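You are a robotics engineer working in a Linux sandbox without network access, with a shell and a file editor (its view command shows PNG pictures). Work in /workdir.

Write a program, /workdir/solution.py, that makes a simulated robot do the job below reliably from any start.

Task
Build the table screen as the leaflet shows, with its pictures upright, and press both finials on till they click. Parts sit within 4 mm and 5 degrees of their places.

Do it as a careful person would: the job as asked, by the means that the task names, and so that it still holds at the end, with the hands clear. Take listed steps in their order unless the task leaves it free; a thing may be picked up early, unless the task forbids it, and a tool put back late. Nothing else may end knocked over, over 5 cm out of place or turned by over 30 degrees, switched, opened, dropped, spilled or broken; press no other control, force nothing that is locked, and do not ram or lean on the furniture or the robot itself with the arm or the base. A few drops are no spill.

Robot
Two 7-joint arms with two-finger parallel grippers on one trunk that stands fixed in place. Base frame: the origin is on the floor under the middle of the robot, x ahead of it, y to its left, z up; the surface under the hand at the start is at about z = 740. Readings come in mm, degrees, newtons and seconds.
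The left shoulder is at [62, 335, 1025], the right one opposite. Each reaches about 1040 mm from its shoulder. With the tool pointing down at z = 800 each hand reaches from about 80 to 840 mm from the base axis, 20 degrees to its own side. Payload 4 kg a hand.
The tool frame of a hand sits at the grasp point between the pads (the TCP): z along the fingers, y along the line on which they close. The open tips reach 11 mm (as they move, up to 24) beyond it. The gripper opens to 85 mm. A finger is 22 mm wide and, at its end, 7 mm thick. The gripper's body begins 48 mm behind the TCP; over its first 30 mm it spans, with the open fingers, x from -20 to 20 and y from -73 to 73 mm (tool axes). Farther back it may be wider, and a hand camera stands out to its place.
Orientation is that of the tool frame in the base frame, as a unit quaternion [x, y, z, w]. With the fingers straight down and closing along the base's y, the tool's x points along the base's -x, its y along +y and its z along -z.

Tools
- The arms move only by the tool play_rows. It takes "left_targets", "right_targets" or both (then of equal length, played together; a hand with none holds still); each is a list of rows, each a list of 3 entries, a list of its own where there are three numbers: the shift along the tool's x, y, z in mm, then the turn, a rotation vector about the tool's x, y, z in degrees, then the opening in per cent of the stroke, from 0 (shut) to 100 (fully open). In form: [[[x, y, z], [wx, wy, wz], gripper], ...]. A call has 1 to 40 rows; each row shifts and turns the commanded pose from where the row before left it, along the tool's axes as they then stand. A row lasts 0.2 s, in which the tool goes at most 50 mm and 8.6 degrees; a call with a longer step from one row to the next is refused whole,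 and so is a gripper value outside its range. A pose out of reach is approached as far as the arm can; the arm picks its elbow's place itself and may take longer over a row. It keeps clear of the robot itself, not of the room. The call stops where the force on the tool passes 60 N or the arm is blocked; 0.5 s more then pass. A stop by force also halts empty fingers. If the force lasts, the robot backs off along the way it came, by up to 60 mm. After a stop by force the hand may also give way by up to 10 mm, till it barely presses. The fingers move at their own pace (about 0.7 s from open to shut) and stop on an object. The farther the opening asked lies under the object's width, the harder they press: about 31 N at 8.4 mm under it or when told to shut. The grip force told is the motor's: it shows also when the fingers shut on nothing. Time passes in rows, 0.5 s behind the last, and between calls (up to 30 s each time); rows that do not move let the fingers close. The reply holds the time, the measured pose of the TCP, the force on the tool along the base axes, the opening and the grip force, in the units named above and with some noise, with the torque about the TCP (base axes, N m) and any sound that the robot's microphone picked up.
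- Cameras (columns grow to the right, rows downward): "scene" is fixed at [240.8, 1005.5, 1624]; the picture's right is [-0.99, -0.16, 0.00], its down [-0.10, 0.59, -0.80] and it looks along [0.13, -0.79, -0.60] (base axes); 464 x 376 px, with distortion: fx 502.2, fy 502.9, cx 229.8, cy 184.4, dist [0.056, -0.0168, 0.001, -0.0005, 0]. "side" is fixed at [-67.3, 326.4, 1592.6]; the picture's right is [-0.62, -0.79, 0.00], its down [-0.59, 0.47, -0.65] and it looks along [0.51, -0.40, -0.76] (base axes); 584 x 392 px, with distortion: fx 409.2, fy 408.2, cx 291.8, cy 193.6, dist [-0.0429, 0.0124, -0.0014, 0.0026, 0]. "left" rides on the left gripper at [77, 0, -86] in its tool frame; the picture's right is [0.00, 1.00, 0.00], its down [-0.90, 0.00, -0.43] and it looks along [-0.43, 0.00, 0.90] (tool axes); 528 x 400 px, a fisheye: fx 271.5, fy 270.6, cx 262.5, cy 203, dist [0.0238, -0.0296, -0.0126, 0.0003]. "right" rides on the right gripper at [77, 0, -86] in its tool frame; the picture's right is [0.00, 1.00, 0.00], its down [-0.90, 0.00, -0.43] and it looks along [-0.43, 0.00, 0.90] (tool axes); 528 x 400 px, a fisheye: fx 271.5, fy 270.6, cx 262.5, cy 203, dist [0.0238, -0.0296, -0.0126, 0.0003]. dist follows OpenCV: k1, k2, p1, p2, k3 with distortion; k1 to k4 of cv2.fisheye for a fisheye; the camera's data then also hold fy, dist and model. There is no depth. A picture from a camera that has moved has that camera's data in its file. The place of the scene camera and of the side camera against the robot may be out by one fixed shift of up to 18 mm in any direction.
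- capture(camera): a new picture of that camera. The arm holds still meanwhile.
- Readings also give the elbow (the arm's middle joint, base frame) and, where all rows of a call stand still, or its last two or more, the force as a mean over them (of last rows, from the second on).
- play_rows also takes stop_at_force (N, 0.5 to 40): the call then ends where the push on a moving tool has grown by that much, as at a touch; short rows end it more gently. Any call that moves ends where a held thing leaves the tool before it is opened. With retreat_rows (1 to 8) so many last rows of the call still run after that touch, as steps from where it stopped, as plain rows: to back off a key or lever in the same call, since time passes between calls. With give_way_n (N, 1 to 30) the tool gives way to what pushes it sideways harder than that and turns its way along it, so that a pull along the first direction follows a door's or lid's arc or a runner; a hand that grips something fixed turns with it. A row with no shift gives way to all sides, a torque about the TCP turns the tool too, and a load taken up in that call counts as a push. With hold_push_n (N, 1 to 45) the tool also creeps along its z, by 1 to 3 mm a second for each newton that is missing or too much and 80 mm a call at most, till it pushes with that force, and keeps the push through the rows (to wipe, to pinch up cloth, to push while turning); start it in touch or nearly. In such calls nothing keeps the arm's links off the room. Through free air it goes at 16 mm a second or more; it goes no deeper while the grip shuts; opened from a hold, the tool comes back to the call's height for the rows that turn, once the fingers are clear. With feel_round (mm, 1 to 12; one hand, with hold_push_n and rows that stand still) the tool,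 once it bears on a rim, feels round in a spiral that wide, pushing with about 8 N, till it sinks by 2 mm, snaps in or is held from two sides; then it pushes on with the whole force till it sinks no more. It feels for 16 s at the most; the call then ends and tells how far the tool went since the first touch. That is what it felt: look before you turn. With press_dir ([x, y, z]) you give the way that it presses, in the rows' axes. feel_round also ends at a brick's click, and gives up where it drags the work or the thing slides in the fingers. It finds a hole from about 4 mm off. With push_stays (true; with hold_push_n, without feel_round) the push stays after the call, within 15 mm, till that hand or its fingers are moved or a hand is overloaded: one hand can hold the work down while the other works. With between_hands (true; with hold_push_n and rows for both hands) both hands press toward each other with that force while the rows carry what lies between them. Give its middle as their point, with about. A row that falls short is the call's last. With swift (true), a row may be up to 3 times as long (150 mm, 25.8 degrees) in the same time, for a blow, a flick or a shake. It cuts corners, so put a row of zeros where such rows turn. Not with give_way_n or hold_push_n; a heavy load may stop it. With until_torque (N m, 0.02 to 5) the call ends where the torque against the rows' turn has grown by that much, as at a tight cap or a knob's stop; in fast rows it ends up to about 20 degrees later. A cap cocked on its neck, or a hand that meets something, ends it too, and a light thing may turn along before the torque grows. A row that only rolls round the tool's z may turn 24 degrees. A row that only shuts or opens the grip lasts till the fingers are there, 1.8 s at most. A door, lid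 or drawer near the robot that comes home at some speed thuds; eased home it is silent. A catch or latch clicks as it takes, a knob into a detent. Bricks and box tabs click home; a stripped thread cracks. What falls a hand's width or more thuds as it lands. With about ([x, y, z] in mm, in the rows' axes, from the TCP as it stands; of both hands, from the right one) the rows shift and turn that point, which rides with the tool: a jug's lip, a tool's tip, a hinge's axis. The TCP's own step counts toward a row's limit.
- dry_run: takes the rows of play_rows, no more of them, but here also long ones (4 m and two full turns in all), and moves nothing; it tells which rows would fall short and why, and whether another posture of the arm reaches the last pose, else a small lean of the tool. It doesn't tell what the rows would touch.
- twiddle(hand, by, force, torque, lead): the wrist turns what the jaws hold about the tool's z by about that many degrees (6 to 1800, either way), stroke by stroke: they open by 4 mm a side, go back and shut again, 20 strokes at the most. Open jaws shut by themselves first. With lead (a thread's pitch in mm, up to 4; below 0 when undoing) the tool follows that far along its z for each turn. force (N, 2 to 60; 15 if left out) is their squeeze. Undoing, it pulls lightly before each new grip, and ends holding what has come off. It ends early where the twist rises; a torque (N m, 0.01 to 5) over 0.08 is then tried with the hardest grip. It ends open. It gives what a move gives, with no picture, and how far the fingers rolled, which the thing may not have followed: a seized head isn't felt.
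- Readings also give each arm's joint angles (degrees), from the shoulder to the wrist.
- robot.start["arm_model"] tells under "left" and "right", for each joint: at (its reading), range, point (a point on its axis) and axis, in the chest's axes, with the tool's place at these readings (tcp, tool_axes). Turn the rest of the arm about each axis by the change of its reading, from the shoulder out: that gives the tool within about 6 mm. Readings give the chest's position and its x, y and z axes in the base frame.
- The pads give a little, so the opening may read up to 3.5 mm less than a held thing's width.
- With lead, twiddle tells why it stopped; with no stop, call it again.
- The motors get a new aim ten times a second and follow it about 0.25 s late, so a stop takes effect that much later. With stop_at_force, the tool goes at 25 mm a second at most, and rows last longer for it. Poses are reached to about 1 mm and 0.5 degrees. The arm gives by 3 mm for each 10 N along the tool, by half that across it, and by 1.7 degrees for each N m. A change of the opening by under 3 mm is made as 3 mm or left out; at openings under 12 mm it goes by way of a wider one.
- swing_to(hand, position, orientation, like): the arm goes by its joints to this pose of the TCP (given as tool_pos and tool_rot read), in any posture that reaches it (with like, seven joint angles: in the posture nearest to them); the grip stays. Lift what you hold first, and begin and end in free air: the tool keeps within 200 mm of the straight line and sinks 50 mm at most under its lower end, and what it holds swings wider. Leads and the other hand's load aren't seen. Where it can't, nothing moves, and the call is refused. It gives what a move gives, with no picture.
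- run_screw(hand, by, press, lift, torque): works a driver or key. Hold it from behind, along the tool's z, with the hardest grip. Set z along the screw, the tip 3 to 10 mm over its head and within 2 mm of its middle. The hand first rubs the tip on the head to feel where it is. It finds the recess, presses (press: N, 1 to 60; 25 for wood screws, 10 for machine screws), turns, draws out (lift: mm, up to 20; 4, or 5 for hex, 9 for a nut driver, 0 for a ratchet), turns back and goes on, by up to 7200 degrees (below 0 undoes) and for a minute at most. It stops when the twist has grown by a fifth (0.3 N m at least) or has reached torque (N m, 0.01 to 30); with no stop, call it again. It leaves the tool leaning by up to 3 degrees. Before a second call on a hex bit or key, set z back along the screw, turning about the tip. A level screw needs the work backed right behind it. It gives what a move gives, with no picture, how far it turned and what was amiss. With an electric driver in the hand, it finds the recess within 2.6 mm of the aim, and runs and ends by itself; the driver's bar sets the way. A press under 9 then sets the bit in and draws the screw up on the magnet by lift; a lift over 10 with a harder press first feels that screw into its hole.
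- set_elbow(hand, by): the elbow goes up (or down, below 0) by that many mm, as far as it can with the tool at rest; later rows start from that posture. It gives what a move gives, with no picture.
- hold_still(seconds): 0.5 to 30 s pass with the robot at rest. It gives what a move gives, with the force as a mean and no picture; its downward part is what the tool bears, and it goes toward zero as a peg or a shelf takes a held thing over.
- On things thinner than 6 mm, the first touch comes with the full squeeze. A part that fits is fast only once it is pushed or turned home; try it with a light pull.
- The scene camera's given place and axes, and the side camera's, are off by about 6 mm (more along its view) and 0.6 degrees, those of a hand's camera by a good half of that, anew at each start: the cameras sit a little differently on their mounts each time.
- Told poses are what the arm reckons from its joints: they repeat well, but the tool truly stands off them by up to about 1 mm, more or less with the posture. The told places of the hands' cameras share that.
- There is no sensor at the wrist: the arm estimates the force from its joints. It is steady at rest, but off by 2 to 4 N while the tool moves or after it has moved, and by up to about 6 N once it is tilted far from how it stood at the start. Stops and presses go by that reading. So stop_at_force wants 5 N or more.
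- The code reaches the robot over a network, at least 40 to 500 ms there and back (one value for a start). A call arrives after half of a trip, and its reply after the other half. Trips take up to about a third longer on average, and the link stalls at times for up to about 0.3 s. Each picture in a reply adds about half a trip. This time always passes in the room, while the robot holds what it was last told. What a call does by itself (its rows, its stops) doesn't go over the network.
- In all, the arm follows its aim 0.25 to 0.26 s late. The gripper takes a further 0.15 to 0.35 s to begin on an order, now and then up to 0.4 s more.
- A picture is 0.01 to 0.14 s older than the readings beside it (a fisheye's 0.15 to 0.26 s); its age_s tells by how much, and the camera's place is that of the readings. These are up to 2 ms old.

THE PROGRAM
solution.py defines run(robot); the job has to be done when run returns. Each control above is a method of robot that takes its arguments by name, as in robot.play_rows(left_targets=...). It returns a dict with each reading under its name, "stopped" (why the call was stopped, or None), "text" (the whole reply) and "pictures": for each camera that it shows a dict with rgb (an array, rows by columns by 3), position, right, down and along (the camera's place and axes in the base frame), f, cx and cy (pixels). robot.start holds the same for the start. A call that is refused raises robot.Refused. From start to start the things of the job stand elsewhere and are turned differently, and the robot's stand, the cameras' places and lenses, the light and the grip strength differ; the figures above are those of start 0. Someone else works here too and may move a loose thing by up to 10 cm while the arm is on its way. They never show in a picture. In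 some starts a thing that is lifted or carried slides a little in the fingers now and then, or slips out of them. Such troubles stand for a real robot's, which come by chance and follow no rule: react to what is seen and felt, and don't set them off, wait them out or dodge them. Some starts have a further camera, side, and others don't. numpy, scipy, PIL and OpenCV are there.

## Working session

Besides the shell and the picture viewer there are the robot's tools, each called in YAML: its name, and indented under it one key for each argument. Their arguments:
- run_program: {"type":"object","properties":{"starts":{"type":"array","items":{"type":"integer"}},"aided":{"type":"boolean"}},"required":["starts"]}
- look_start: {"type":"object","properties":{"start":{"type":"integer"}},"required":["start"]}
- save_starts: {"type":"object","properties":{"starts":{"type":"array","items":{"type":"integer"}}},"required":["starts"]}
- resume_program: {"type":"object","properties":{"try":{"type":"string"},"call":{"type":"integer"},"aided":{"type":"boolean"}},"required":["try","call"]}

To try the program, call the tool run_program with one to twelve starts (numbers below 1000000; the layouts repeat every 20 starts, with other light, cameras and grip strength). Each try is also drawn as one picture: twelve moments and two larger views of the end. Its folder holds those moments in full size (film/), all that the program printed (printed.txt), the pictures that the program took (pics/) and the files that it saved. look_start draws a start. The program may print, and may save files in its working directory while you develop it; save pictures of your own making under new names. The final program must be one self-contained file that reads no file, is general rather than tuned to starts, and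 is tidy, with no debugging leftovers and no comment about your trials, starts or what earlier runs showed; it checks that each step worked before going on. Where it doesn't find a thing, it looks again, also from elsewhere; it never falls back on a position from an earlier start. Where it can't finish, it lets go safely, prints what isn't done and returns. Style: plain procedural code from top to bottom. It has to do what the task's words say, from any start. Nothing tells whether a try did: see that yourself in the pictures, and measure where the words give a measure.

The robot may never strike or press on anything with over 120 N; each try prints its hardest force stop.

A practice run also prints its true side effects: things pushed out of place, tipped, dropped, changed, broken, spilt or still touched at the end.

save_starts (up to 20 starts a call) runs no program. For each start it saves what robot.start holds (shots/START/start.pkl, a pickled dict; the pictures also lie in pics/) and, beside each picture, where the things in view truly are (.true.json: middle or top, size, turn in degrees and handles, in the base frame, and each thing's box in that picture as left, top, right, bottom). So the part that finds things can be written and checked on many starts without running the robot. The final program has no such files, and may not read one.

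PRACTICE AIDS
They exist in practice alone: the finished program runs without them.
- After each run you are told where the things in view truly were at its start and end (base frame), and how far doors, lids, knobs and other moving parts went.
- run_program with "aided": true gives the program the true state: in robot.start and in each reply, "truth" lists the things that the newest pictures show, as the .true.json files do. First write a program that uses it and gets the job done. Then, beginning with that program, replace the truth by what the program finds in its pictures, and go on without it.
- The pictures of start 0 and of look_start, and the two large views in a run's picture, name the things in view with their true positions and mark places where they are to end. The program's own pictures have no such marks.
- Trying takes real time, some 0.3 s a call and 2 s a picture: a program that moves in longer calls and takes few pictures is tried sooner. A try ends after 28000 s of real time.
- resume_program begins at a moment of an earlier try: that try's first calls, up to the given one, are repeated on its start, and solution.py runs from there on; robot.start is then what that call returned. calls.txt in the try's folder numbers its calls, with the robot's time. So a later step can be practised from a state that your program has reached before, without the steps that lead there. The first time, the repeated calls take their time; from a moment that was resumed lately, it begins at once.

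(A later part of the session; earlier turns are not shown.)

View /workdir/v/a.png

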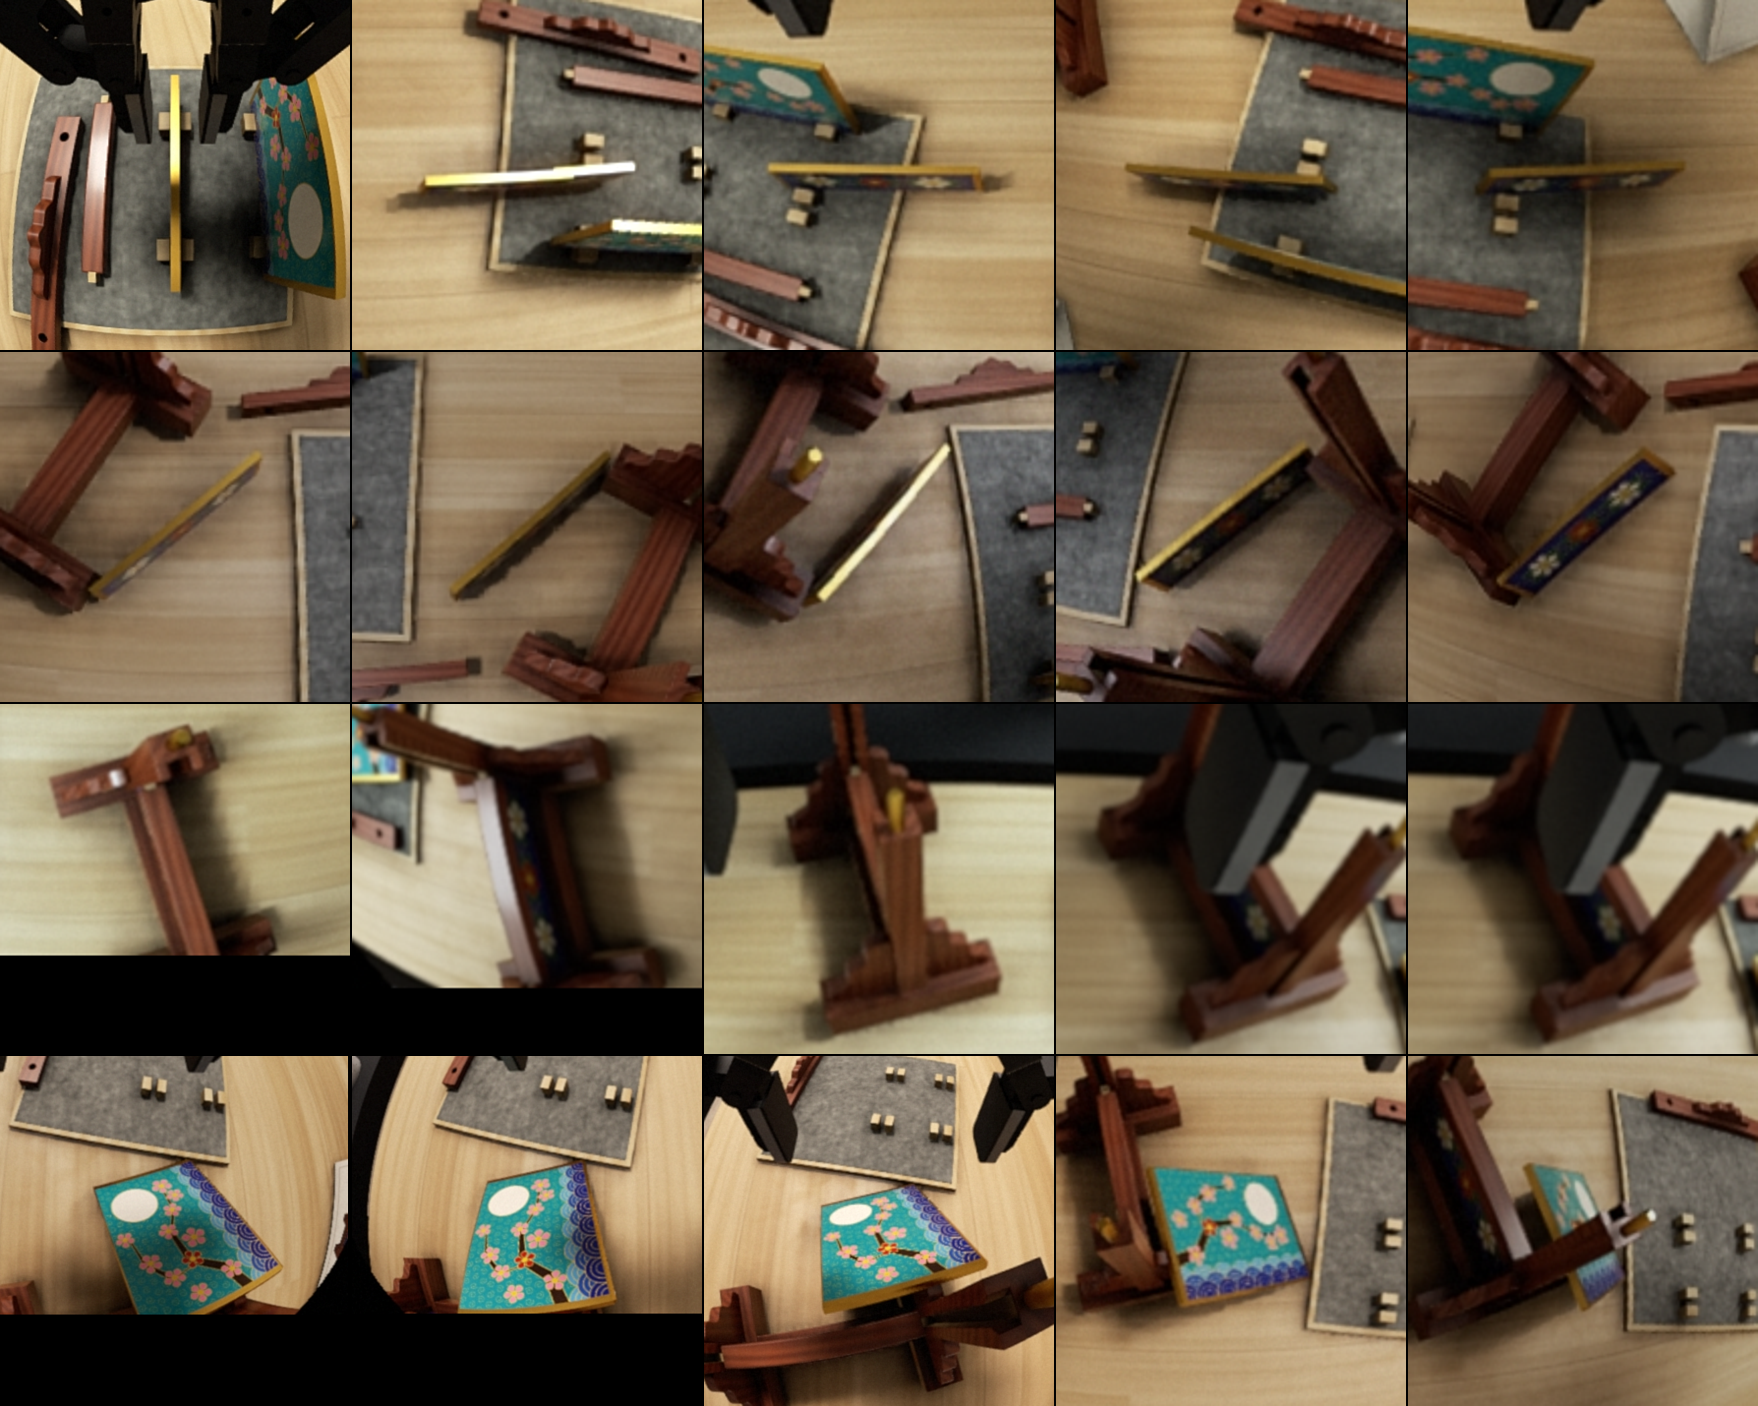

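```bash
cd /workdir; export OMP_NUM_THREADS=1; sed -i 's/        R.truth=T; m.find_again/        if len(V)<3: n-=1; continue\n        R.truth=T; m.find_again/' /tmp/t.py; python3 /tmp/t.py 023_start41 023_start43 025_start82 025_start87 025_start91 025_start92 | cut -c1-330
```

```text
023_start41 278 [ 0.05 -1.    0.  ] {'name': 'grooved post', 'centre': [187.0, 70.0, 794.0], 'size': [20.0, 20.0, 203.0], 'yaw': -126.0, 'tilt': 119, 'foot_top_z': [733.0, 856.0]}
025_start82 436 [-0.  1.  0.] {'name': 'grooved post', 'centre': [534.0, -79.0, 750.0], 'size': [20.0, 20.0, 203.0], 'yaw': 96.0, 'tilt': 90, 'foot_top_z': [740.0, 760.0]}
025_start87 294 [-0.04  1.   -0.07] {'name': 'grooved post', 'centre': [618.0, -173.0, 756.0], 'size': [20.0, 20.0, 203.0], 'yaw': 90.0, 'tilt': 94, 'foot_top_z': [738.0, 774.0]}
025_start91 420 [-0. -1.  0.] {'name': 'grooved post', 'centre': [622.0, -154.0, 750.0], 'size': [20.0, 20.0, 203.0], 'yaw': -161.0, 'tilt': 90, 'foot_top_z': [740.0, 760.0]}
025_start92 245 [ 1.    0.01 -0.06] {'name': 'grooved post', 'centre': [566.0, -300.0, 778.0], 'size': [20.0, 20.0, 203.0], 'yaw': -180.0, 'tilt': 93, 'foot_top_z': [763.0, 794.0]}
```

View /workdir/v/a.png

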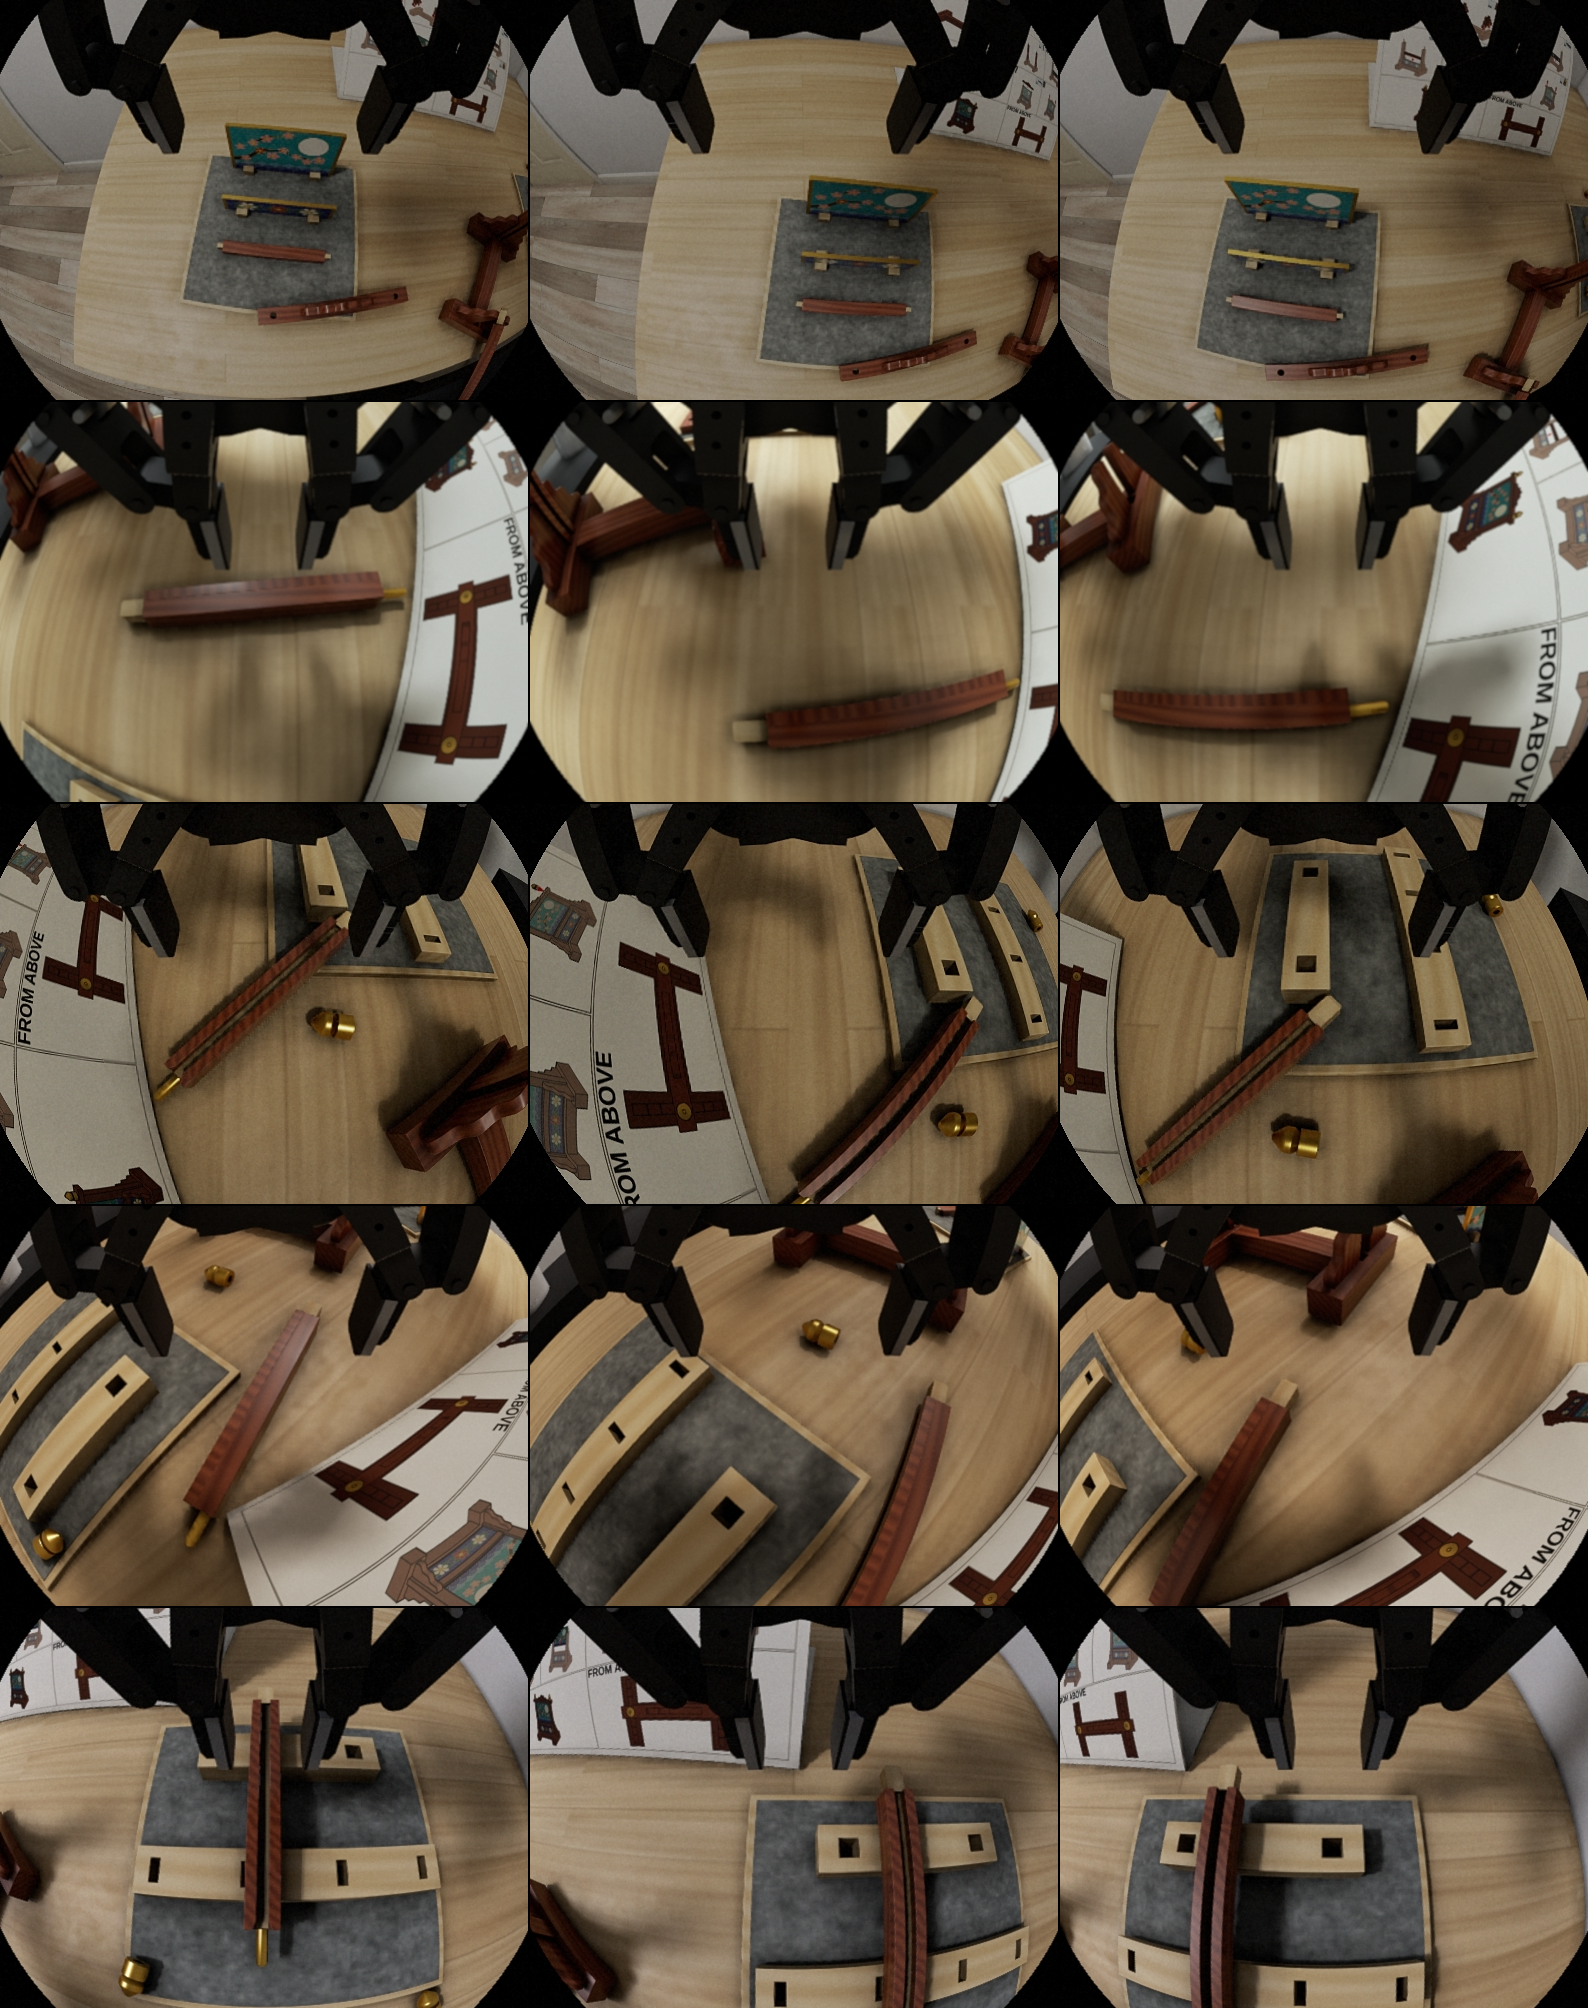

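```bash
cd /workdir; export OMP_NUM_THREADS=1; cat > /tmp/t2.py <<'EOF'
import sys; sys.path.insert(0,'/workdir/tools')
from dbg import *
from multiprocessing import Pool
def groove(m,views,item):
    points=m.carry(item['pose'],np.array([[(10,y,z) for y in(-6.8,0,6.8)] for z in range(10,151,7)],float)); out=[]
    for view in views:
        eye=view['pose'][:3,3]; rays=points[:,1]-eye; pixels=m.project(view,points)
        facing=-m.unit(rays)@item['pose'][:3,0]
        seen=m.in_picture(view,pixels).all(1)&(facing>0.15)&(m.cast(eye,m.unit(rays),m.scene+[view['gripper']])[0]>np.linalg.norm(rays,axis=1)-3)
        L=m.sample(view['looks'],pixels); d=(L[:,0]+L[:,2])/2-L[:,1]
        if seen.any(): out.append(f"n{seen.sum()} f{facing[seen].mean():.2f} {np.median(d[seen],axis=0).round(1)} min {np.median(np.minimum(L[:,0,1],L[:,2,1])[seen]-L[seen,1,1]):.1f}")
    return out
def one(run):
    m=module(); R=Run(m,run); n=0; out=[]
    for j,sn in enumerate(R.S):
        if sn[0]!='look_around': continue
        it=R.restore(sn)[0]
        if it['kind'] not in os.environ['KIND'] or n>=int(os.environ.get('N',1)): continue
        end=(R.S+[(0,len(R.L)-1)])[j+1][1]; V=[];T=[]
        for i in range(sn[1]+1,end+1):
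            if R.L[i][0]=='hold_still' and len(V)<3 and R.L[i+1][0]=='capture': R.i=i-1; V+=m.look(R,R.L[i+1][1]['camera']); T+=R.truth
        if len(V)<3: continue
        n+=1; R.truth=T; m.scene[:]=m.things_about(it); kind=it['kind']; mid=m.shift(*it['shape']['middle'])
        f=m.find_loose(kind,V,[it['pose']],m.around(it,130))
        if not f: out.append(f'{run} {sn[1]} lost'); continue
        tr=R.true(f); out.append(f"{run} {sn[1]} {kind} {tr and (tr['yaw'],tr['tilt'],tr['centre'])}")
        for o in m.NEARLY_ALIKE[kind]:
            b=m.best_match(kind,V,[f['pose']@mid@o@m.inverse(mid)])
            if b: out.append(f"   {b['share']:.2f} up {b['pose'][2,:3].round(1)} zhead {m.heading(b['pose'][:3,2]):.0f} {groove(m,V,b) if kind=='post' else ''}")
    return out
if __name__=='__main__':
    for o in Pool(2).imap(one,sys.argv[1:]): print('\n'.join(o)) if o else 0
EOF
KIND=post python3 /tmp/t2.py 025_start82 025_start87 025_start91 025_start92; N=2 KIND="narrow panel plum panel" python3 /tmp/t2.py $(grep -l "around - .* panel" runs/0*/notes.txt | cut -d/ -f2)
```

```text
025_start82 436 post (96.0, 90, [534.0, -79.0, 750.0])
   0.74 up [-0.  1.  0.] zhead 6 []
   0.64 up [-0. -1.  0.] zhead -174 []
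   0.65 up [ 1.  0. -0.] zhead 6 ['n21 f0.87 [-0. -0. -0.] min -0.2', 'n21 f0.91 [ 0.   0.1 -0. ] min 0.0', 'n21 f0.90 [-0.1  0.  -0. ] min -0.1']
   0.62 up [ 1. -0.  0.] zhead -174 ['n21 f0.87 [-0. -0. -0.] min -0.2', 'n21 f0.91 [ 0.   0.1 -0. ] min 0.0', 'n21 f0.90 [-0.1  0.  -0. ] min -0.1']
   0.65 up [ 0. -1. -0.] zhead 6 ['n21 f0.36 [ 0.1 -0.5  0. ] min -0.7']
   0.64 up [0. 1. 0.] zhead -174 ['n21 f0.36 [ 0.1 -0.5  0.1] min -0.7']
   0.67 up [-1. -0.  0.] zhead 6 []
   0.64 up [-1.  0.  0.] zhead -174 []
025_start87 294 post (90.0, 94, [618.0, -173.0, 756.0])
   0.75 up [ 1.   0.1 -0.1] zhead 44 ['n21 f0.91 [-0.5  4.   0.7] min 3.7', 'n21 f0.90 [3.9 2.  1.7] min 1.9', 'n21 f0.90 [-0.4  4.   0.3] min 3.9']
   0.68 up [ 1.  -0.1  0.1] zhead -136 ['n21 f0.91 [-0.5  4.   0.8] min 3.7', 'n21 f0.90 [3.9 2.  1.7] min 1.9', 'n21 f0.90 [-0.4  4.   0.3] min 3.9']
   0.72 up [ 0.  -1.  -0.1] zhead 44 ['n21 f0.22 [ 0.   0.3 -0.4] min -0.2']
   0.68 up [0.  1.  0.1] zhead -136 ['n21 f0.22 [ 0.   0.4 -0.3] min -0.2']
   0.72 up [-1.  -0.  -0.1] zhead 44 []
   0.65 up [-1.   0.   0.1] zhead -136 []
   0.75 up [-0.   1.  -0.1] zhead 44 ['n21 f0.22 [ 0.2 -0.  -0.2] min -0.6', 'n20 f0.17 [ 0.1  0.1 -0.3] min -0.4']
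   0.68 up [-0.  -1.   0.1] zhead -136 ['n21 f0.22 [ 0.1  0.  -0.2] min -0.6', 'n18 f0.17 [ 0.1  0.1 -0.3] min -0.4']
025_start91 420 post (-161.0, 90, [622.0, -154.0, 750.0])
   0.73 up [-1.  0.  0.] zhead -71 []
   0.60 up [-1. -0. -0.] zhead 109 []
   0.72 up [0. 1. 0.] zhead -71 ['n13 f0.16 [ 0.2  0.3 -0.4] min -0.2', 'n19 f0.30 [ 0.1 -0.   0.1] min -0.5']
   0.62 up [ 0. -1. -0.] zhead 109 ['n13 f0.16 [ 0.2  0.3 -0.4] min -0.2', 'n19 f0.30 [ 0.1 -0.   0.1] min -0.4']
   0.71 up [ 1. -0.  0.] zhead -71 ['n21 f0.87 [ 0.1 -0.   0.1] min -0.4', 'n18 f0.90 [ 0.2 -0.1  0. ] min -0.3', 'n20 f0.89 [0.2 0.1 0.2] min -0.1']
   0.60 up [ 1.  0. -0.] zhead 109 ['n21 f0.87 [ 0.1 -0.   0.1] min -0.3', 'n18 f0.90 [ 0.2 -0.1  0. ] min -0.2', 'n20 f0.89 [0.2 0.1 0.2] min -0.1']
   0.82 up [-0. -1.  0.] zhead -71 ['n19 f0.25 [ 2.2 -2.1  1.3] min -2.4']
   0.61 up [-0.  1. -0.] zhead 109 ['n19 f0.25 [ 2.2 -2.2  1.3] min -2.7']
025_start92 245 post (-180.0, 93, [566.0, -300.0, 778.0])
   0.72 up [-0.   1.  -0.1] zhead 179 ['n18 f0.31 [-0.2 -0.3 -0.5] min -0.8']
   0.57 up [-0.  -1.   0.1] zhead -1 ['n18 f0.32 [-0.2 -0.3 -0.5] min -0.7']
   0.77 up [ 1.   0.  -0.1] zhead 179 ['n21 f0.90 [3.  3.8 0.8] min 3.5', 'n18 f0.89 [ 0.3  3.7 -0.5] min 3.5', 'n18 f0.90 [ 4.9  2.1 -0. ] min 1.9']
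   0.59 up [ 1.  -0.   0.1] zhead -1 ['n21 f0.90 [3.1 3.7 0.8] min 3.6', 'n18 f0.89 [ 0.3  3.7 -0.5] min 3.5', 'n18 f0.90 [ 4.9  2.1 -0. ] min 1.8']
   0.73 up [ 0.  -1.  -0.1] zhead 179 ['n18 f0.34 [ 0.  -0.4 -0.3] min -0.9']
   0.57 up [0.  1.  0.1] zhead -1 ['n18 f0.33 [ 0.  -0.4 -0.3] min -0.8']
   0.73 up [-1.  -0.  -0.1] zhead 179 []
   0.57 up [-1.   0.   0.1] zhead -1 []
023_start40 374 narrow panel (99.0, 90, [505.0, 221.0, 752.0])
   0.82 up [-0.  1.  0.] zhead -171 
   0.59 up [0. 1. 0.] zhead 8 
023_start52 326 narrow panel (-60.0, 92, [512.0, 131.0, 749.0])
   0.69 up [-0.1  1.   0. ] zhead -150 
   0.49 up [0.1 1.  0. ] zhead 30 
025_start82 611 narrow panel (-57.0, 0, [435.0, 246.0, 769.0])
   0.75 up [-0.  0.  1.] zhead -130 
   0.76 up [ 0.  -0.1 -1. ] zhead -159 
025_start82 644 narrow panel (16.0, 0, [369.0, -50.0, 760.0])
   0.85 up [-0.  0.  1.] zhead -22 
025_start85 615 narrow panel (-31.0, 84, [561.0, 252.0, 750.0])
   0.71 up [0.1 1.  0.1] zhead 58 
   0.55 up [-0.1  1.  -0.1] zhead -121 
025_start85 665 narrow panel (-33.0, 85, [554.0, 237.0, 749.0])
   0.70 up [0.1 1.  0.1] zhead 57 
   0.52 up [-0.1  1.  -0.1] zhead -122 
025_start91 615 plum panel (105.0, 90, [506.0, 136.0, 791.0])
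   0.59 up [-0.7 -0.8 -0. ] zhead -165 
   0.56 up [ 0.7 -0.8 -0. ] zhead 15 
025_start91 651 plum panel (105.0, 90, [506.0, 136.0, 791.0])
   0.57 up [-0.7 -0.8 -0. ] zhead -165 
   0.53 up [ 0.7 -0.8  0. ] zhead 15 
025_start92 361 lost
025_start92 448 lost
```

```bash
cd /workdir; export OMP_NUM_THREADS=1; cat > /tmp/e6.py <<'EOF'
exec(open('/workdir/tools/ed.py').read())
sub(A,'''                "finial": [turn(), turn(x=180)]}
''','''                "finial": [turn(), turn(x=180)]}
# What tells these apart is the post's groove and the plum panel's waves: spots on the mark, steps from there to
# plain spots, and the weights with which brightness, redness and yellowness rise over such a step.
MARKS = {"post": ([(10, 0, z) for z in range(10, 151, 7)], [(0, 6.8, 0), (0, -6.8, 0)], (1, 0.6, 0.5)),
         "plum panel": ([(x, 0, 10) for x in range(-63, 64, 7)], [(0, 0, 84)], (0, 0, 1))}
''')
cut(E,'def tell_apart(item, views):','def look_around','''def mark_shows(item, views):
    """From -1 to 1, how clearly the pictures show a part's mark where it should be."""
    if item["kind"] not in MARKS:
        return 0.0
    spots, steps, weights = MARKS[item["kind"]]
    points, votes = carry(item["pose"], np.array(spots)[:, None] + [(0, 0, 0), *steps]), []
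    for view in views:
        eye, pixels = view["pose"][:3, 3], project(view, points)
        rays, level = points[:, 0] - eye, sample(view["looks"], pixels) @ weights
        seen = in_picture(view, pixels).all(1) & (np.linalg.norm(pixels[:, 1] - pixels[:, 0], axis=1) > 2)
        seen &= cast(eye, unit(rays), scene + [item, view["gripper"]])[0] > np.linalg.norm(rays, axis=1) - 8
        votes += list(np.clip(level[:, 1:].mean(1) - level[:, 0] - 0.8, -1, 1)[seen])
    return sum(votes) / (len(votes) + 10)


def tell_apart(item, views):
    """The best fit of a part near where it was, with all the ways round tried that look nearly the same."""
    kind, middle = item["kind"], shift(*item["shape"]["middle"])
    found = find_loose(kind, views, [item["pose"]], around(item, 130))
    fits = [best_match(kind, views, [found["pose"] @ middle @ other @ inverse(middle)])
            for other in NEARLY_ALIKE.get(kind, [turn()]) if found]
    return max(filter(None, fits), default=None,
               key=lambda one: one["share"] + 0.1 * mark_shows(one, views) + 0.05 * one["pose"][2, 2])


def viewpoints(item):
    """Hands with three poses each from which they see a loose part close below them, best along its length."""
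    middle, others, form = middle_of(item), things_about(item), item["shape"]
    lengthwise = heading(item["pose"][:3, form["half"].argmax()])
    heights = [height for height in (75, 120, 190, 280) if height > form["radius"]]
    for height, hand, yaw in product(heights, hands_for(item), (0, 180, 45, -135, -45, 135, 90, -90)):
        above = tool_at(*middle + height * UP, lengthwise + yaw)
        poses = [above] + [above @ shift(-50, side * (40 + 0.4 * height)) for side in SIDES]
        eyes = [(pose @ inverse(arms[hand]["fingers"]))[:3, 3] for pose in poses]
        sights = (cast(eye, unit(middle - eye)[None], others)[0][0] - np.linalg.norm(middle - eye) for eye in eyes)
        if (clearance_along(hand, poses + line(*poses[1:], 3), scene) > 20 and strain(hand, poses, others) < 4
                and min(sights) > -10):
            yield hand, poses


''')
sub(E,'''    "narrow panel": [((0, 0, 30), Y, [-Z], 6, (6, 1), LEANS)] + [((x, 0, 20), Z, [Y, -Y], 40, (1.5,), (0,)) for x in (45, -45)],''',
'''    "narrow panel": [((0, 0, 30), Y, [-Z], 6, (6, 1), LEANS)]
    + [((45 * s, 0, 20), Z, [Y, -Y], 40, (1.5,), (0,)) for s in SIDES]
    + [((68 * s, 0, 20), Y, [-s * X], 6, (8,), STEEP_LEANS) for s in SIDES],''')
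sub(E,'''    "plum panel": [((x, 0, 90), Y, [-Z], 6, (14,), LEANS) for x in (0, 45, -45)],''',
'''    "plum panel": [((x, 0, 90), Y, [-Z], 6, (14,), LEANS) for x in (0, 45, -45)]
    + [((66 * s, 0, z), Y, [-s * X], 6, (10,), STEEP_LEANS) for z in (52, 12) for s in SIDES],''')
sub(E,'''WIDE_LEANS = (0, 15, -15, 30, -30)
''','''WIDE_LEANS = (0, 15, -15, 30, -30)
STEEP_LEANS = (0, 25, -25, 50, -50, 75, -75)
''')
EOF
python3 /tmp/e6.py; KIND="post narrow panel plum panel" python3 tools/t17.py 025_start82 025_start87 025_start91:420:615:651 025_start92:245 023_start40 023_start52 025_start85 2>&1 | cut -c1-200
```

```text
025_start82 436 post 2s moved [ 1.08 90.  ] sh 0.74 E [-0.82  1.21  0.  ] tilt 90/90 up [-0.  1.  0.]
025_start82 611 narrow panel 0s moved [120.63  28.7 ] sh 0.75 E [-18.17  28.28  -0.  ] tilt 0/0 up [-0.  0.  1.]
025_start82 644 narrow panel 1s moved [28.97  4.12] sh 0.85 E [-0.78  0.92  1.34] tilt 0/0 up [-0.01  0.    1.  ]
025_start82 695 narrow panel 1s moved [10.4   7.57] sh 0.89 E [-0.73  0.95  0.  ] tilt 0/0 up [ 0. -0.  1.]
025_start82 830 plum panel 1s moved [2.59 2.36] sh 0.72 E [-0.01  1.94  0.41] tilt 90/90 up [0.02 1.   0.  ]
025_start82 866 plum panel 1s moved [2.05 1.96] sh 0.73 E [-0.19  1.76 -0.01] tilt 90/90 up [0.01 1.   0.01]
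025_start82 902 plum panel 1s moved [2.36 1.76] sh 0.71 E [-0.08  1.71  0.35] tilt 90/90 up [0.02 1.   0.  ]
025_start82 938 plum panel 1s moved [2.62 2.81] sh 0.71 E [0.11 1.9  0.5 ] tilt 90/90 up [ 0.03  1.   -0.  ]
025_start82 974 plum panel 1s moved [2.34 2.08] sh 0.73 E [-0.18  1.78  0.21] tilt 90/90 up [0.02 1.   0.01]
025_start82 1010 plum panel 6s moved [2.84 2.64] sh 0.68 E [0.28 1.84 0.66] tilt 90/90 up [0.03 1.   0.  ]
025_start82 1046 plum panel 1s moved [2.45 2.25] sh 0.71 E [0.07 1.86 0.32] tilt 90/90 up [0.02 1.   0.  ]
025_start82 1082 plum panel 1s moved [2.7  2.64] sh 0.72 E [0.22 1.85 0.57] tilt 90/90 up [0.03 1.   0.  ]
025_start82 1118 plum panel 1s moved [2.63 1.76] sh 0.77 E [-0.03  1.63 -0.03] tilt 89/90 up [0.02 1.   0.01]
025_start87 294 post 2s moved [1.01 0.29] sh 0.75 E [ 0.63 -1.25 -0.41] tilt 94/94 up [ 1.    0.06 -0.07]
025_start91 420 post 2s moved [ 1.14 90.  ] sh 0.82 E [ 1.15  0.41 -0.  ] tilt 90/90 up [-0. -1.  0.]
025_start91 615 plum panel 6s moved [1.19 1.19] sh 0.59 E [1.22 1.51 0.07] tilt 91/90 up [-0.65 -0.76 -0.02]
025_start91 651 plum panel 6s moved [1.31 0.76] sh 0.57 E [1.03 1.63 0.59] tilt 91/90 up [-0.65 -0.76 -0.02]
025_start92 245 post 2s moved [ 2.31 85.54] sh 0.77 E [-0.51  0.09  1.39] tilt 93/93 up [ 1.    0.01 -0.06]
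023_start40 374 narrow panel 1s moved [0.47 0.47] sh 0.82 E [-1.32 -0.48  0.05] tilt 90/90 up [-0.  1.  0.]
023_start52 326 narrow panel 6s moved [0.41 2.27] sh 0.69 E [-0.05 -0.32  0.31] tilt 90/92 up [-0.07  1.    0.01]
025_start85 615 narrow panel 1s moved [  0.9  167.13] sh 0.71 E [-0.6  -0.02  0.6 ] tilt 83/84 up [-0.07 -0.99  0.13]
025_start85 665 narrow panel 1s moved [6.54 7.36] sh 0.70 E [-0.19  0.41  0.57] tilt 84/85 up [0.07 0.99 0.11]
```

```bash
cd /workdir; export OMP_NUM_THREADS=1; python3 - <<'EOF'
exec(open('/workdir/tools/ed.py').read())
sub('/workdir/tools/fall.py',"    if os.environ.get('REST')","    if os.environ.get('LEAN'): rests=[m.turn(x=g.uniform(0,55))@m.turn(y=a) for a in (0,90,180,270)]\n    if os.environ.get('REST')")
EOF
time LEAN=1 timeout 560 python3 tools/fall.py "plum panel" 24
```

```text
0 L17 n8 rest2 [527. 330. 801.] [(0, 'panel board'), (60, 'base')] ok 2s l6/12 r6/0 HAND_OVERTrue
1 L9 n8 rest2 [534. 272. 783.] [(0, 'panel board'), (47, 'leaflet')] ok 4s l6/12 r6/0 HAND_OVERTrue
2 L16 n8 rest1 [607. 230. 796.] [(14, 'panel board'), (60, 'base')] ok 4s l6/10 r6/0 HAND_OVERTrue
3 L16 n8 rest0 [529. 174. 791.] [(5, 'panel board'), (46, 'post')] ok 1s l6/0
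4 L14 n8 rest3 [564. 239. 814.] [(3, 'top rail'), (11, 'base')] ok 3s l6/12 r6/0 HAND_OVERTrue
5 L13 n8 rest3 [473. 224. 816.] [(16, 'panel board'), (19, 'base')] ok 4s l6/12 r6/0 HAND_OVERTrue
6 L8 n8 rest2 [506. 162. 790.] [(7, 'post'), (9, 'brace')] ok 4s l6/14 r6/0 HAND_OVERTrue
7 L18 n8 rest2 [574. 209. 800.] [(0, 'panel board'), (60, 'base')] ok 3s l6/12 r6/0 HAND_OVERTrue
8 L14 n8 rest1 [472. 153. 813.] [(5, 'top rail'), (22, 'panel board')] ok 4s l6/9 r6/0 HAND_OVERTrue
9 L8 n8 rest3 [574. 392. 810.] [(0, 'panel board'), (60, 'base')] ok 15s l8R/3 LAY_DOWN r6/3
10 L15 n8 rest3 [469. 269. 808.] [(16, 'panel board'), (60, 'base')] ok 2s l6/12 r6/0 HAND_OVERTrue
11 L2 n8 rest0 [553. 309. 788.] [(7, 'panel board'), (60, 'base')] ok 1s l6/1
12 L12 n8 rest1 [660. 209. 824.] [(0, 'panel board'), (36, 'leaflet')] ok 2s l6/10 r6/0 HAND_OVERTrue
13 L17 n8 rest3 [482. 171. 816.] [(32, 'base'), (37, 'brace')] ok 3s l6/12 r6/0 HAND_OVERTrue
14 L3 n8 rest3 [462. 171. 804.] [(15, 'base'), (24, 'post')] ok 3s l6/13 r6/0 HAND_OVERTrue
15 L18 n8 rest2 [611. 288. 801.] [(0, 'panel board'), (60, 'base')] ok 2s l6/15 r6/0 HAND_OVERTrue
16 L10 n8 rest2 [520. 247. 799.] [(0, 'panel board'), (60, 'base')] ok 3s l6/11 r6/0 HAND_OVERTrue
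17 L14 n8 rest3 [573. 197. 815.] [(4, 'top rail'), (15, 'panel board')] ok 3s l6/13 r6/0 HAND_OVERTrue
18 L17 n8 rest1 [447. 200. 814.] [(33, 'panel board'), (44, 'top rail')] ok 4s l6/9 r6/0 HAND_OVERTrue
19 L11 n8 rest1 [455.  92. 814.] [(0, 'middle rail'), (2, 'base')] ok 3s l6/9 r6/0 HAND_OVERTrue
20 L17 n8 rest1 [536. 351. 825.] [(0, 'panel board'), (60, 'base')] ok 3s l6/10 r6/0 HAND_OVERTrue
21 L6 n8 rest3 [519. 145. 804.] [(5, 'base'), (19, 'brace')] ok 2s l6/13 r6/0 HAND_OVERTrue
22 L15 n8 rest1 [528. 228. 816.] [(12, 'panel board'), (60, 'base')] ok 3s l6/9 r6/0 HAND_OVERTrue
23 L0 n8 rest2 [547. 183. 801.] [(0, 'panel board'), (21, 'leaflet')] ok 3s l6/12 r6/0 HAND_OVERTrue
real	0m42.831s
user	1m22.387s
sys	0m0.428s
```

```bash
cd /workdir; export OMP_NUM_THREADS=1; cat > /tmp/e7.py <<'EOF'
exec(open('/workdir/tools/ed.py').read())
cut(E,'def grasp_pose(item, grasp):','def way_in','''def grasp_pose(item, grasp):
    """The tool's pose for a grasp of a part as it lies. Where the part lies nearly level, or the hand would have to
    come in too flat, the closing line is turned towards the level, and the part follows as the fingers shut."""
    pose = item["pose"] @ grasp["pose"]
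    closing = pose[:3, 1]
    tilt = np.degrees(np.arcsin(min(1.0, abs(closing[2]))))
    if grasp["rough"] or tilt > 24 and pose[2, 2] < -0.55:
        return pose
    point = carry(item["pose"], grasp["point"])
    axis = unit(np.cross(closing, closing * [1, 1, 0]) if tilt < 24 else np.cross(pose[:3, 2], -UP))
    return shift(*point) @ turn(*min(tilt, 33) * axis) @ shift(*-point) @ pose


''')
sub(E,'''        if all(clearance(hand_at(one, opening), others) > 1.2 for one in way_in(pose)):''','''        if all(clearance(hand_at(one, opening), others + [item]) > 1.2 for one in way_in(pose)):''')
sub(E,'''    arm, opening = arms[hand], arms[hand]["opening"]
    try:''','''    arm, opening = arms[hand], arms[hand]["opening"]
    widest = grasp["width"] + 2.5 + 0.3 * gap(item["pose"] @ grasp["pose"], pose)[1]
    try:''')
sub(E,'''< arm["width"] < grasp["width"] + 2.5:''','''< arm["width"] < widest:''')
sub(E,'''    "plum panel": [((x, 0, 90), Y, [-Z], 6, (14,), LEANS) for x in (0, 45, -45)]
    + [((66 * s, 0, z), Y, [-s * X], 6, (10,), STEEP_LEANS) for z in (52, 12) for s in SIDES],''','''    "plum panel": [((x, 0, 90), Y, [-Z], 6, (14,), LEANS) for x in (0, 45, -45)]
    + [((68 * s, 0, z), Y, [-s * X], 6, (10, 5), STEEP_LEANS) for z in (52, 12, 92) for s in SIDES]
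    + [((0, 0, 52 + 44 * s), Y, [-s * Z], 6, (10, 5), STEEP_LEANS[:3]) for s in SIDES],''')
sub(F,'''own + new, own - new)''','''own + new + 0.01 * hold[:3, 0], own - new)''')
EOF
python3 /tmp/e7.py; cat > /tmp/t.py <<'EOF'
import sys; sys.path.insert(0,'/workdir/tools')
from dbg import *
for run,call in (('025_start82',835),('025_start91',620),('017_start19',900)):
    m=module(); R=Run(m,run); S=[x for x in R.S if x[0]=='survey' and x[1]>=call]
    if not S: S=R.S[-1:]
    R.restore(S[0]); it=(m.of_kind('plum panel') or [None])[0]
    if it is None: print('none'); continue
    B=m.of_kind('panel board')[0]; L=m.inverse(B['pose'])@it['pose']; print(run,m.carry(L,it['shape']['middle']),L[:3,:3].round(2).tolist())
    t=time.time()
    for h,g,op in m.open_grasps(it,m.grasps('plum panel'))[:5]:
        pose=m.grasp_pose(it,g); print(h,g['cost'],g['point'],op,pose[2,2].round(2),m.clearance(m.hand_at(pose,op),m.things_about(it)),m.clearance(m.hand_at(pose,op),[it]), bool(next(m.takeovers(h,it,m.SEATS[8][1],g),None)))
    print(time.time()-t)
EOF
python3 /tmp/t.py
```

```text
025_start82 [ 20.14 -51.52  26.41] [[-0.98, 0.02, -0.19], [-0.19, 0.0, 0.98], [0.02, 1.0, 0.0]]
0.7044339179992676
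025_start91 [  54.26 -195.34   51.07] [[-0.32, 0.3, -0.9], [0.69, -0.58, -0.44], [-0.65, -0.76, -0.02]]
1.0047616958618164
017_start19 [35.45 -9.24 11.27] [[0.1, 0.02, 0.99], [0.97, 0.23, -0.1], [-0.23, 0.97, 0.0]]
left 10.0 [-68.   0.  52.] 22 -0.72 1.7999695901920383 3.604242831582244 True
left 10.5 [-68.   0.  52.] 22 -0.72 1.7999695901920383 3.604242831582244 True
right 10.0 [-68.   0.  52.] 22 -0.72 1.7999695901920383 3.604242831582244 True
right 10.5 [-68.   0.  52.] 22 -0.72 1.7999695901920383 3.604242831582244 True
left 16.0 [-68.   0.  12.] 22 -0.72 1.7739615164038192 2.8630745807924445 True
1.278789758682251
```

```bash
cd /workdir; export OMP_NUM_THREADS=1; cat > /tmp/t.py <<'EOF'
import sys; sys.path.insert(0,'/workdir/tools')
from dbg import *
for run,call in (('025_start91',620),):
    m=module(); R=Run(m,run); S=[x for x in R.S if x[0]=='survey' and x[1]>=call]
    R.restore(S[0]); it=m.of_kind('plum panel')[0]; others=m.things_about(it)
    print(it['pose'], m.the_base()['pose'][:3,3])
    for g in m.grasps('plum panel')[::2]:
        pose=m.grasp_pose(it,g)
        if pose[2,2]>-.5: continue
        c=min((m.distance_between(o,m.hand_at(pose,16),45),o['kind']) for o in others)
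        if c[0]>-3: print(g['cost'],g['point'],g['pose'][:3,2].round(1),pose[2,2].round(2),c,m.clearance(m.hand_at(pose,22),[it]),[m.strain(h,[m.way_in(pose)[-1],pose],others) for h in m.HANDS],m.open_above(pose,16,others))
EOF
python3 /tmp/t.py
```

```text
[[ -0.19   0.19  -0.96 557.39]
 [  0.74  -0.62  -0.26 151.16]
 [ -0.65  -0.76  -0.02 792.22]
 [  0.     0.     0.     1.  ]] [464.56  44.69 740.  ]
4.0 [45.  0. 90.] [ 0.1  0.  -1. ] -0.6 (np.float64(-2.507901831221716), 'base') 0.09636646563674667 [np.float64(2.3725601476198177), np.float64(0.0)] False
5.0 [45.  0. 90.] [ 0.3  0.  -1. ] -0.67 (np.float64(-1.4243996063076025), 'base') -0.8734483048995814 [np.float64(0.6783077978625396), np.float64(0.0)] False
6.0 [45.  0. 90.] [ 0.5  0.  -0.9] -0.78 (np.float64(-0.3170547181762231), 'table') -3.449426232072243 [np.float64(0.0), np.float64(0.0)] False
10.5 [-68.   0.  52.] [ 0.9  0.  -0.4] -0.58 (np.float64(-2.3548134604947997), 'middle rail') 7.949999999931035 [np.float64(2.5096114606912696), np.float64(0.0)] False
11.0 [-68.   0.  52.] [ 0.9  0.  -0.4] -0.58 (np.float64(-2.3548134604949382), 'middle rail') 7.949999999931127 [np.float64(2.700656142691736), np.float64(0.0)] False
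11.5 [-68.   0.  52.] [ 0.9  0.  -0.4] -0.58 (np.float64(-2.3548134604949382), 'middle rail') 7.949999999931127 [np.float64(2.704583437189422), np.float64(0.0)] False
11.5 [-68.   0.  52.] [ 0.6  0.  -0.8] -0.84 (np.float64(-0.2676439292226904), 'middle rail') 0.19555120633493672 [np.float64(0.0), np.float64(1.0)] False
16.0 [-68.   0.  12.] [0.9 0.  0.4] -0.6 (np.float64(4.324076555045723), 'brace') 7.949999999929543 [inf, inf] False
18.0 [-68.   0.  12.] [0.3 0.  1. ] -0.69 (np.float64(5.161316606963311), 'brace') 2.144736509373324 [inf, inf] True
18.5 [-68.   0.  12.] [0.6 0.  0.8] -0.86 (np.float64(6.375046080896354), 'post') 2.487585265551017 [inf, inf] True
19.0 [-68.   0.  12.] [0.3 0.  1. ] -0.69 (np.float64(7.372075011585402), 'post') 2.5424033263812387 [inf, inf] True
27.0 [0. 0. 8.] [0. 0. 1.] -0.56 (np.float64(8.77994797805593), 'base') 2.25081610514974 [inf, inf] True
28.0 [0. 0. 8.] [0. 0. 1.] -0.56 (np.float64(11.595194887303364), 'base') 3.344739629035753 [inf, inf] True
28.0 [0. 0. 8.] [0.4 0.  0.9] -0.77 (np.float64(7.232221681931378), 'base') -0.2265618054598142 [inf, inf] True
29.0 [0. 0. 8.] [0.4 0.  0.9] -0.77 (np.float64(11.071415886330556), 'base') -0.14290782305850946 [inf, inf] True
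```

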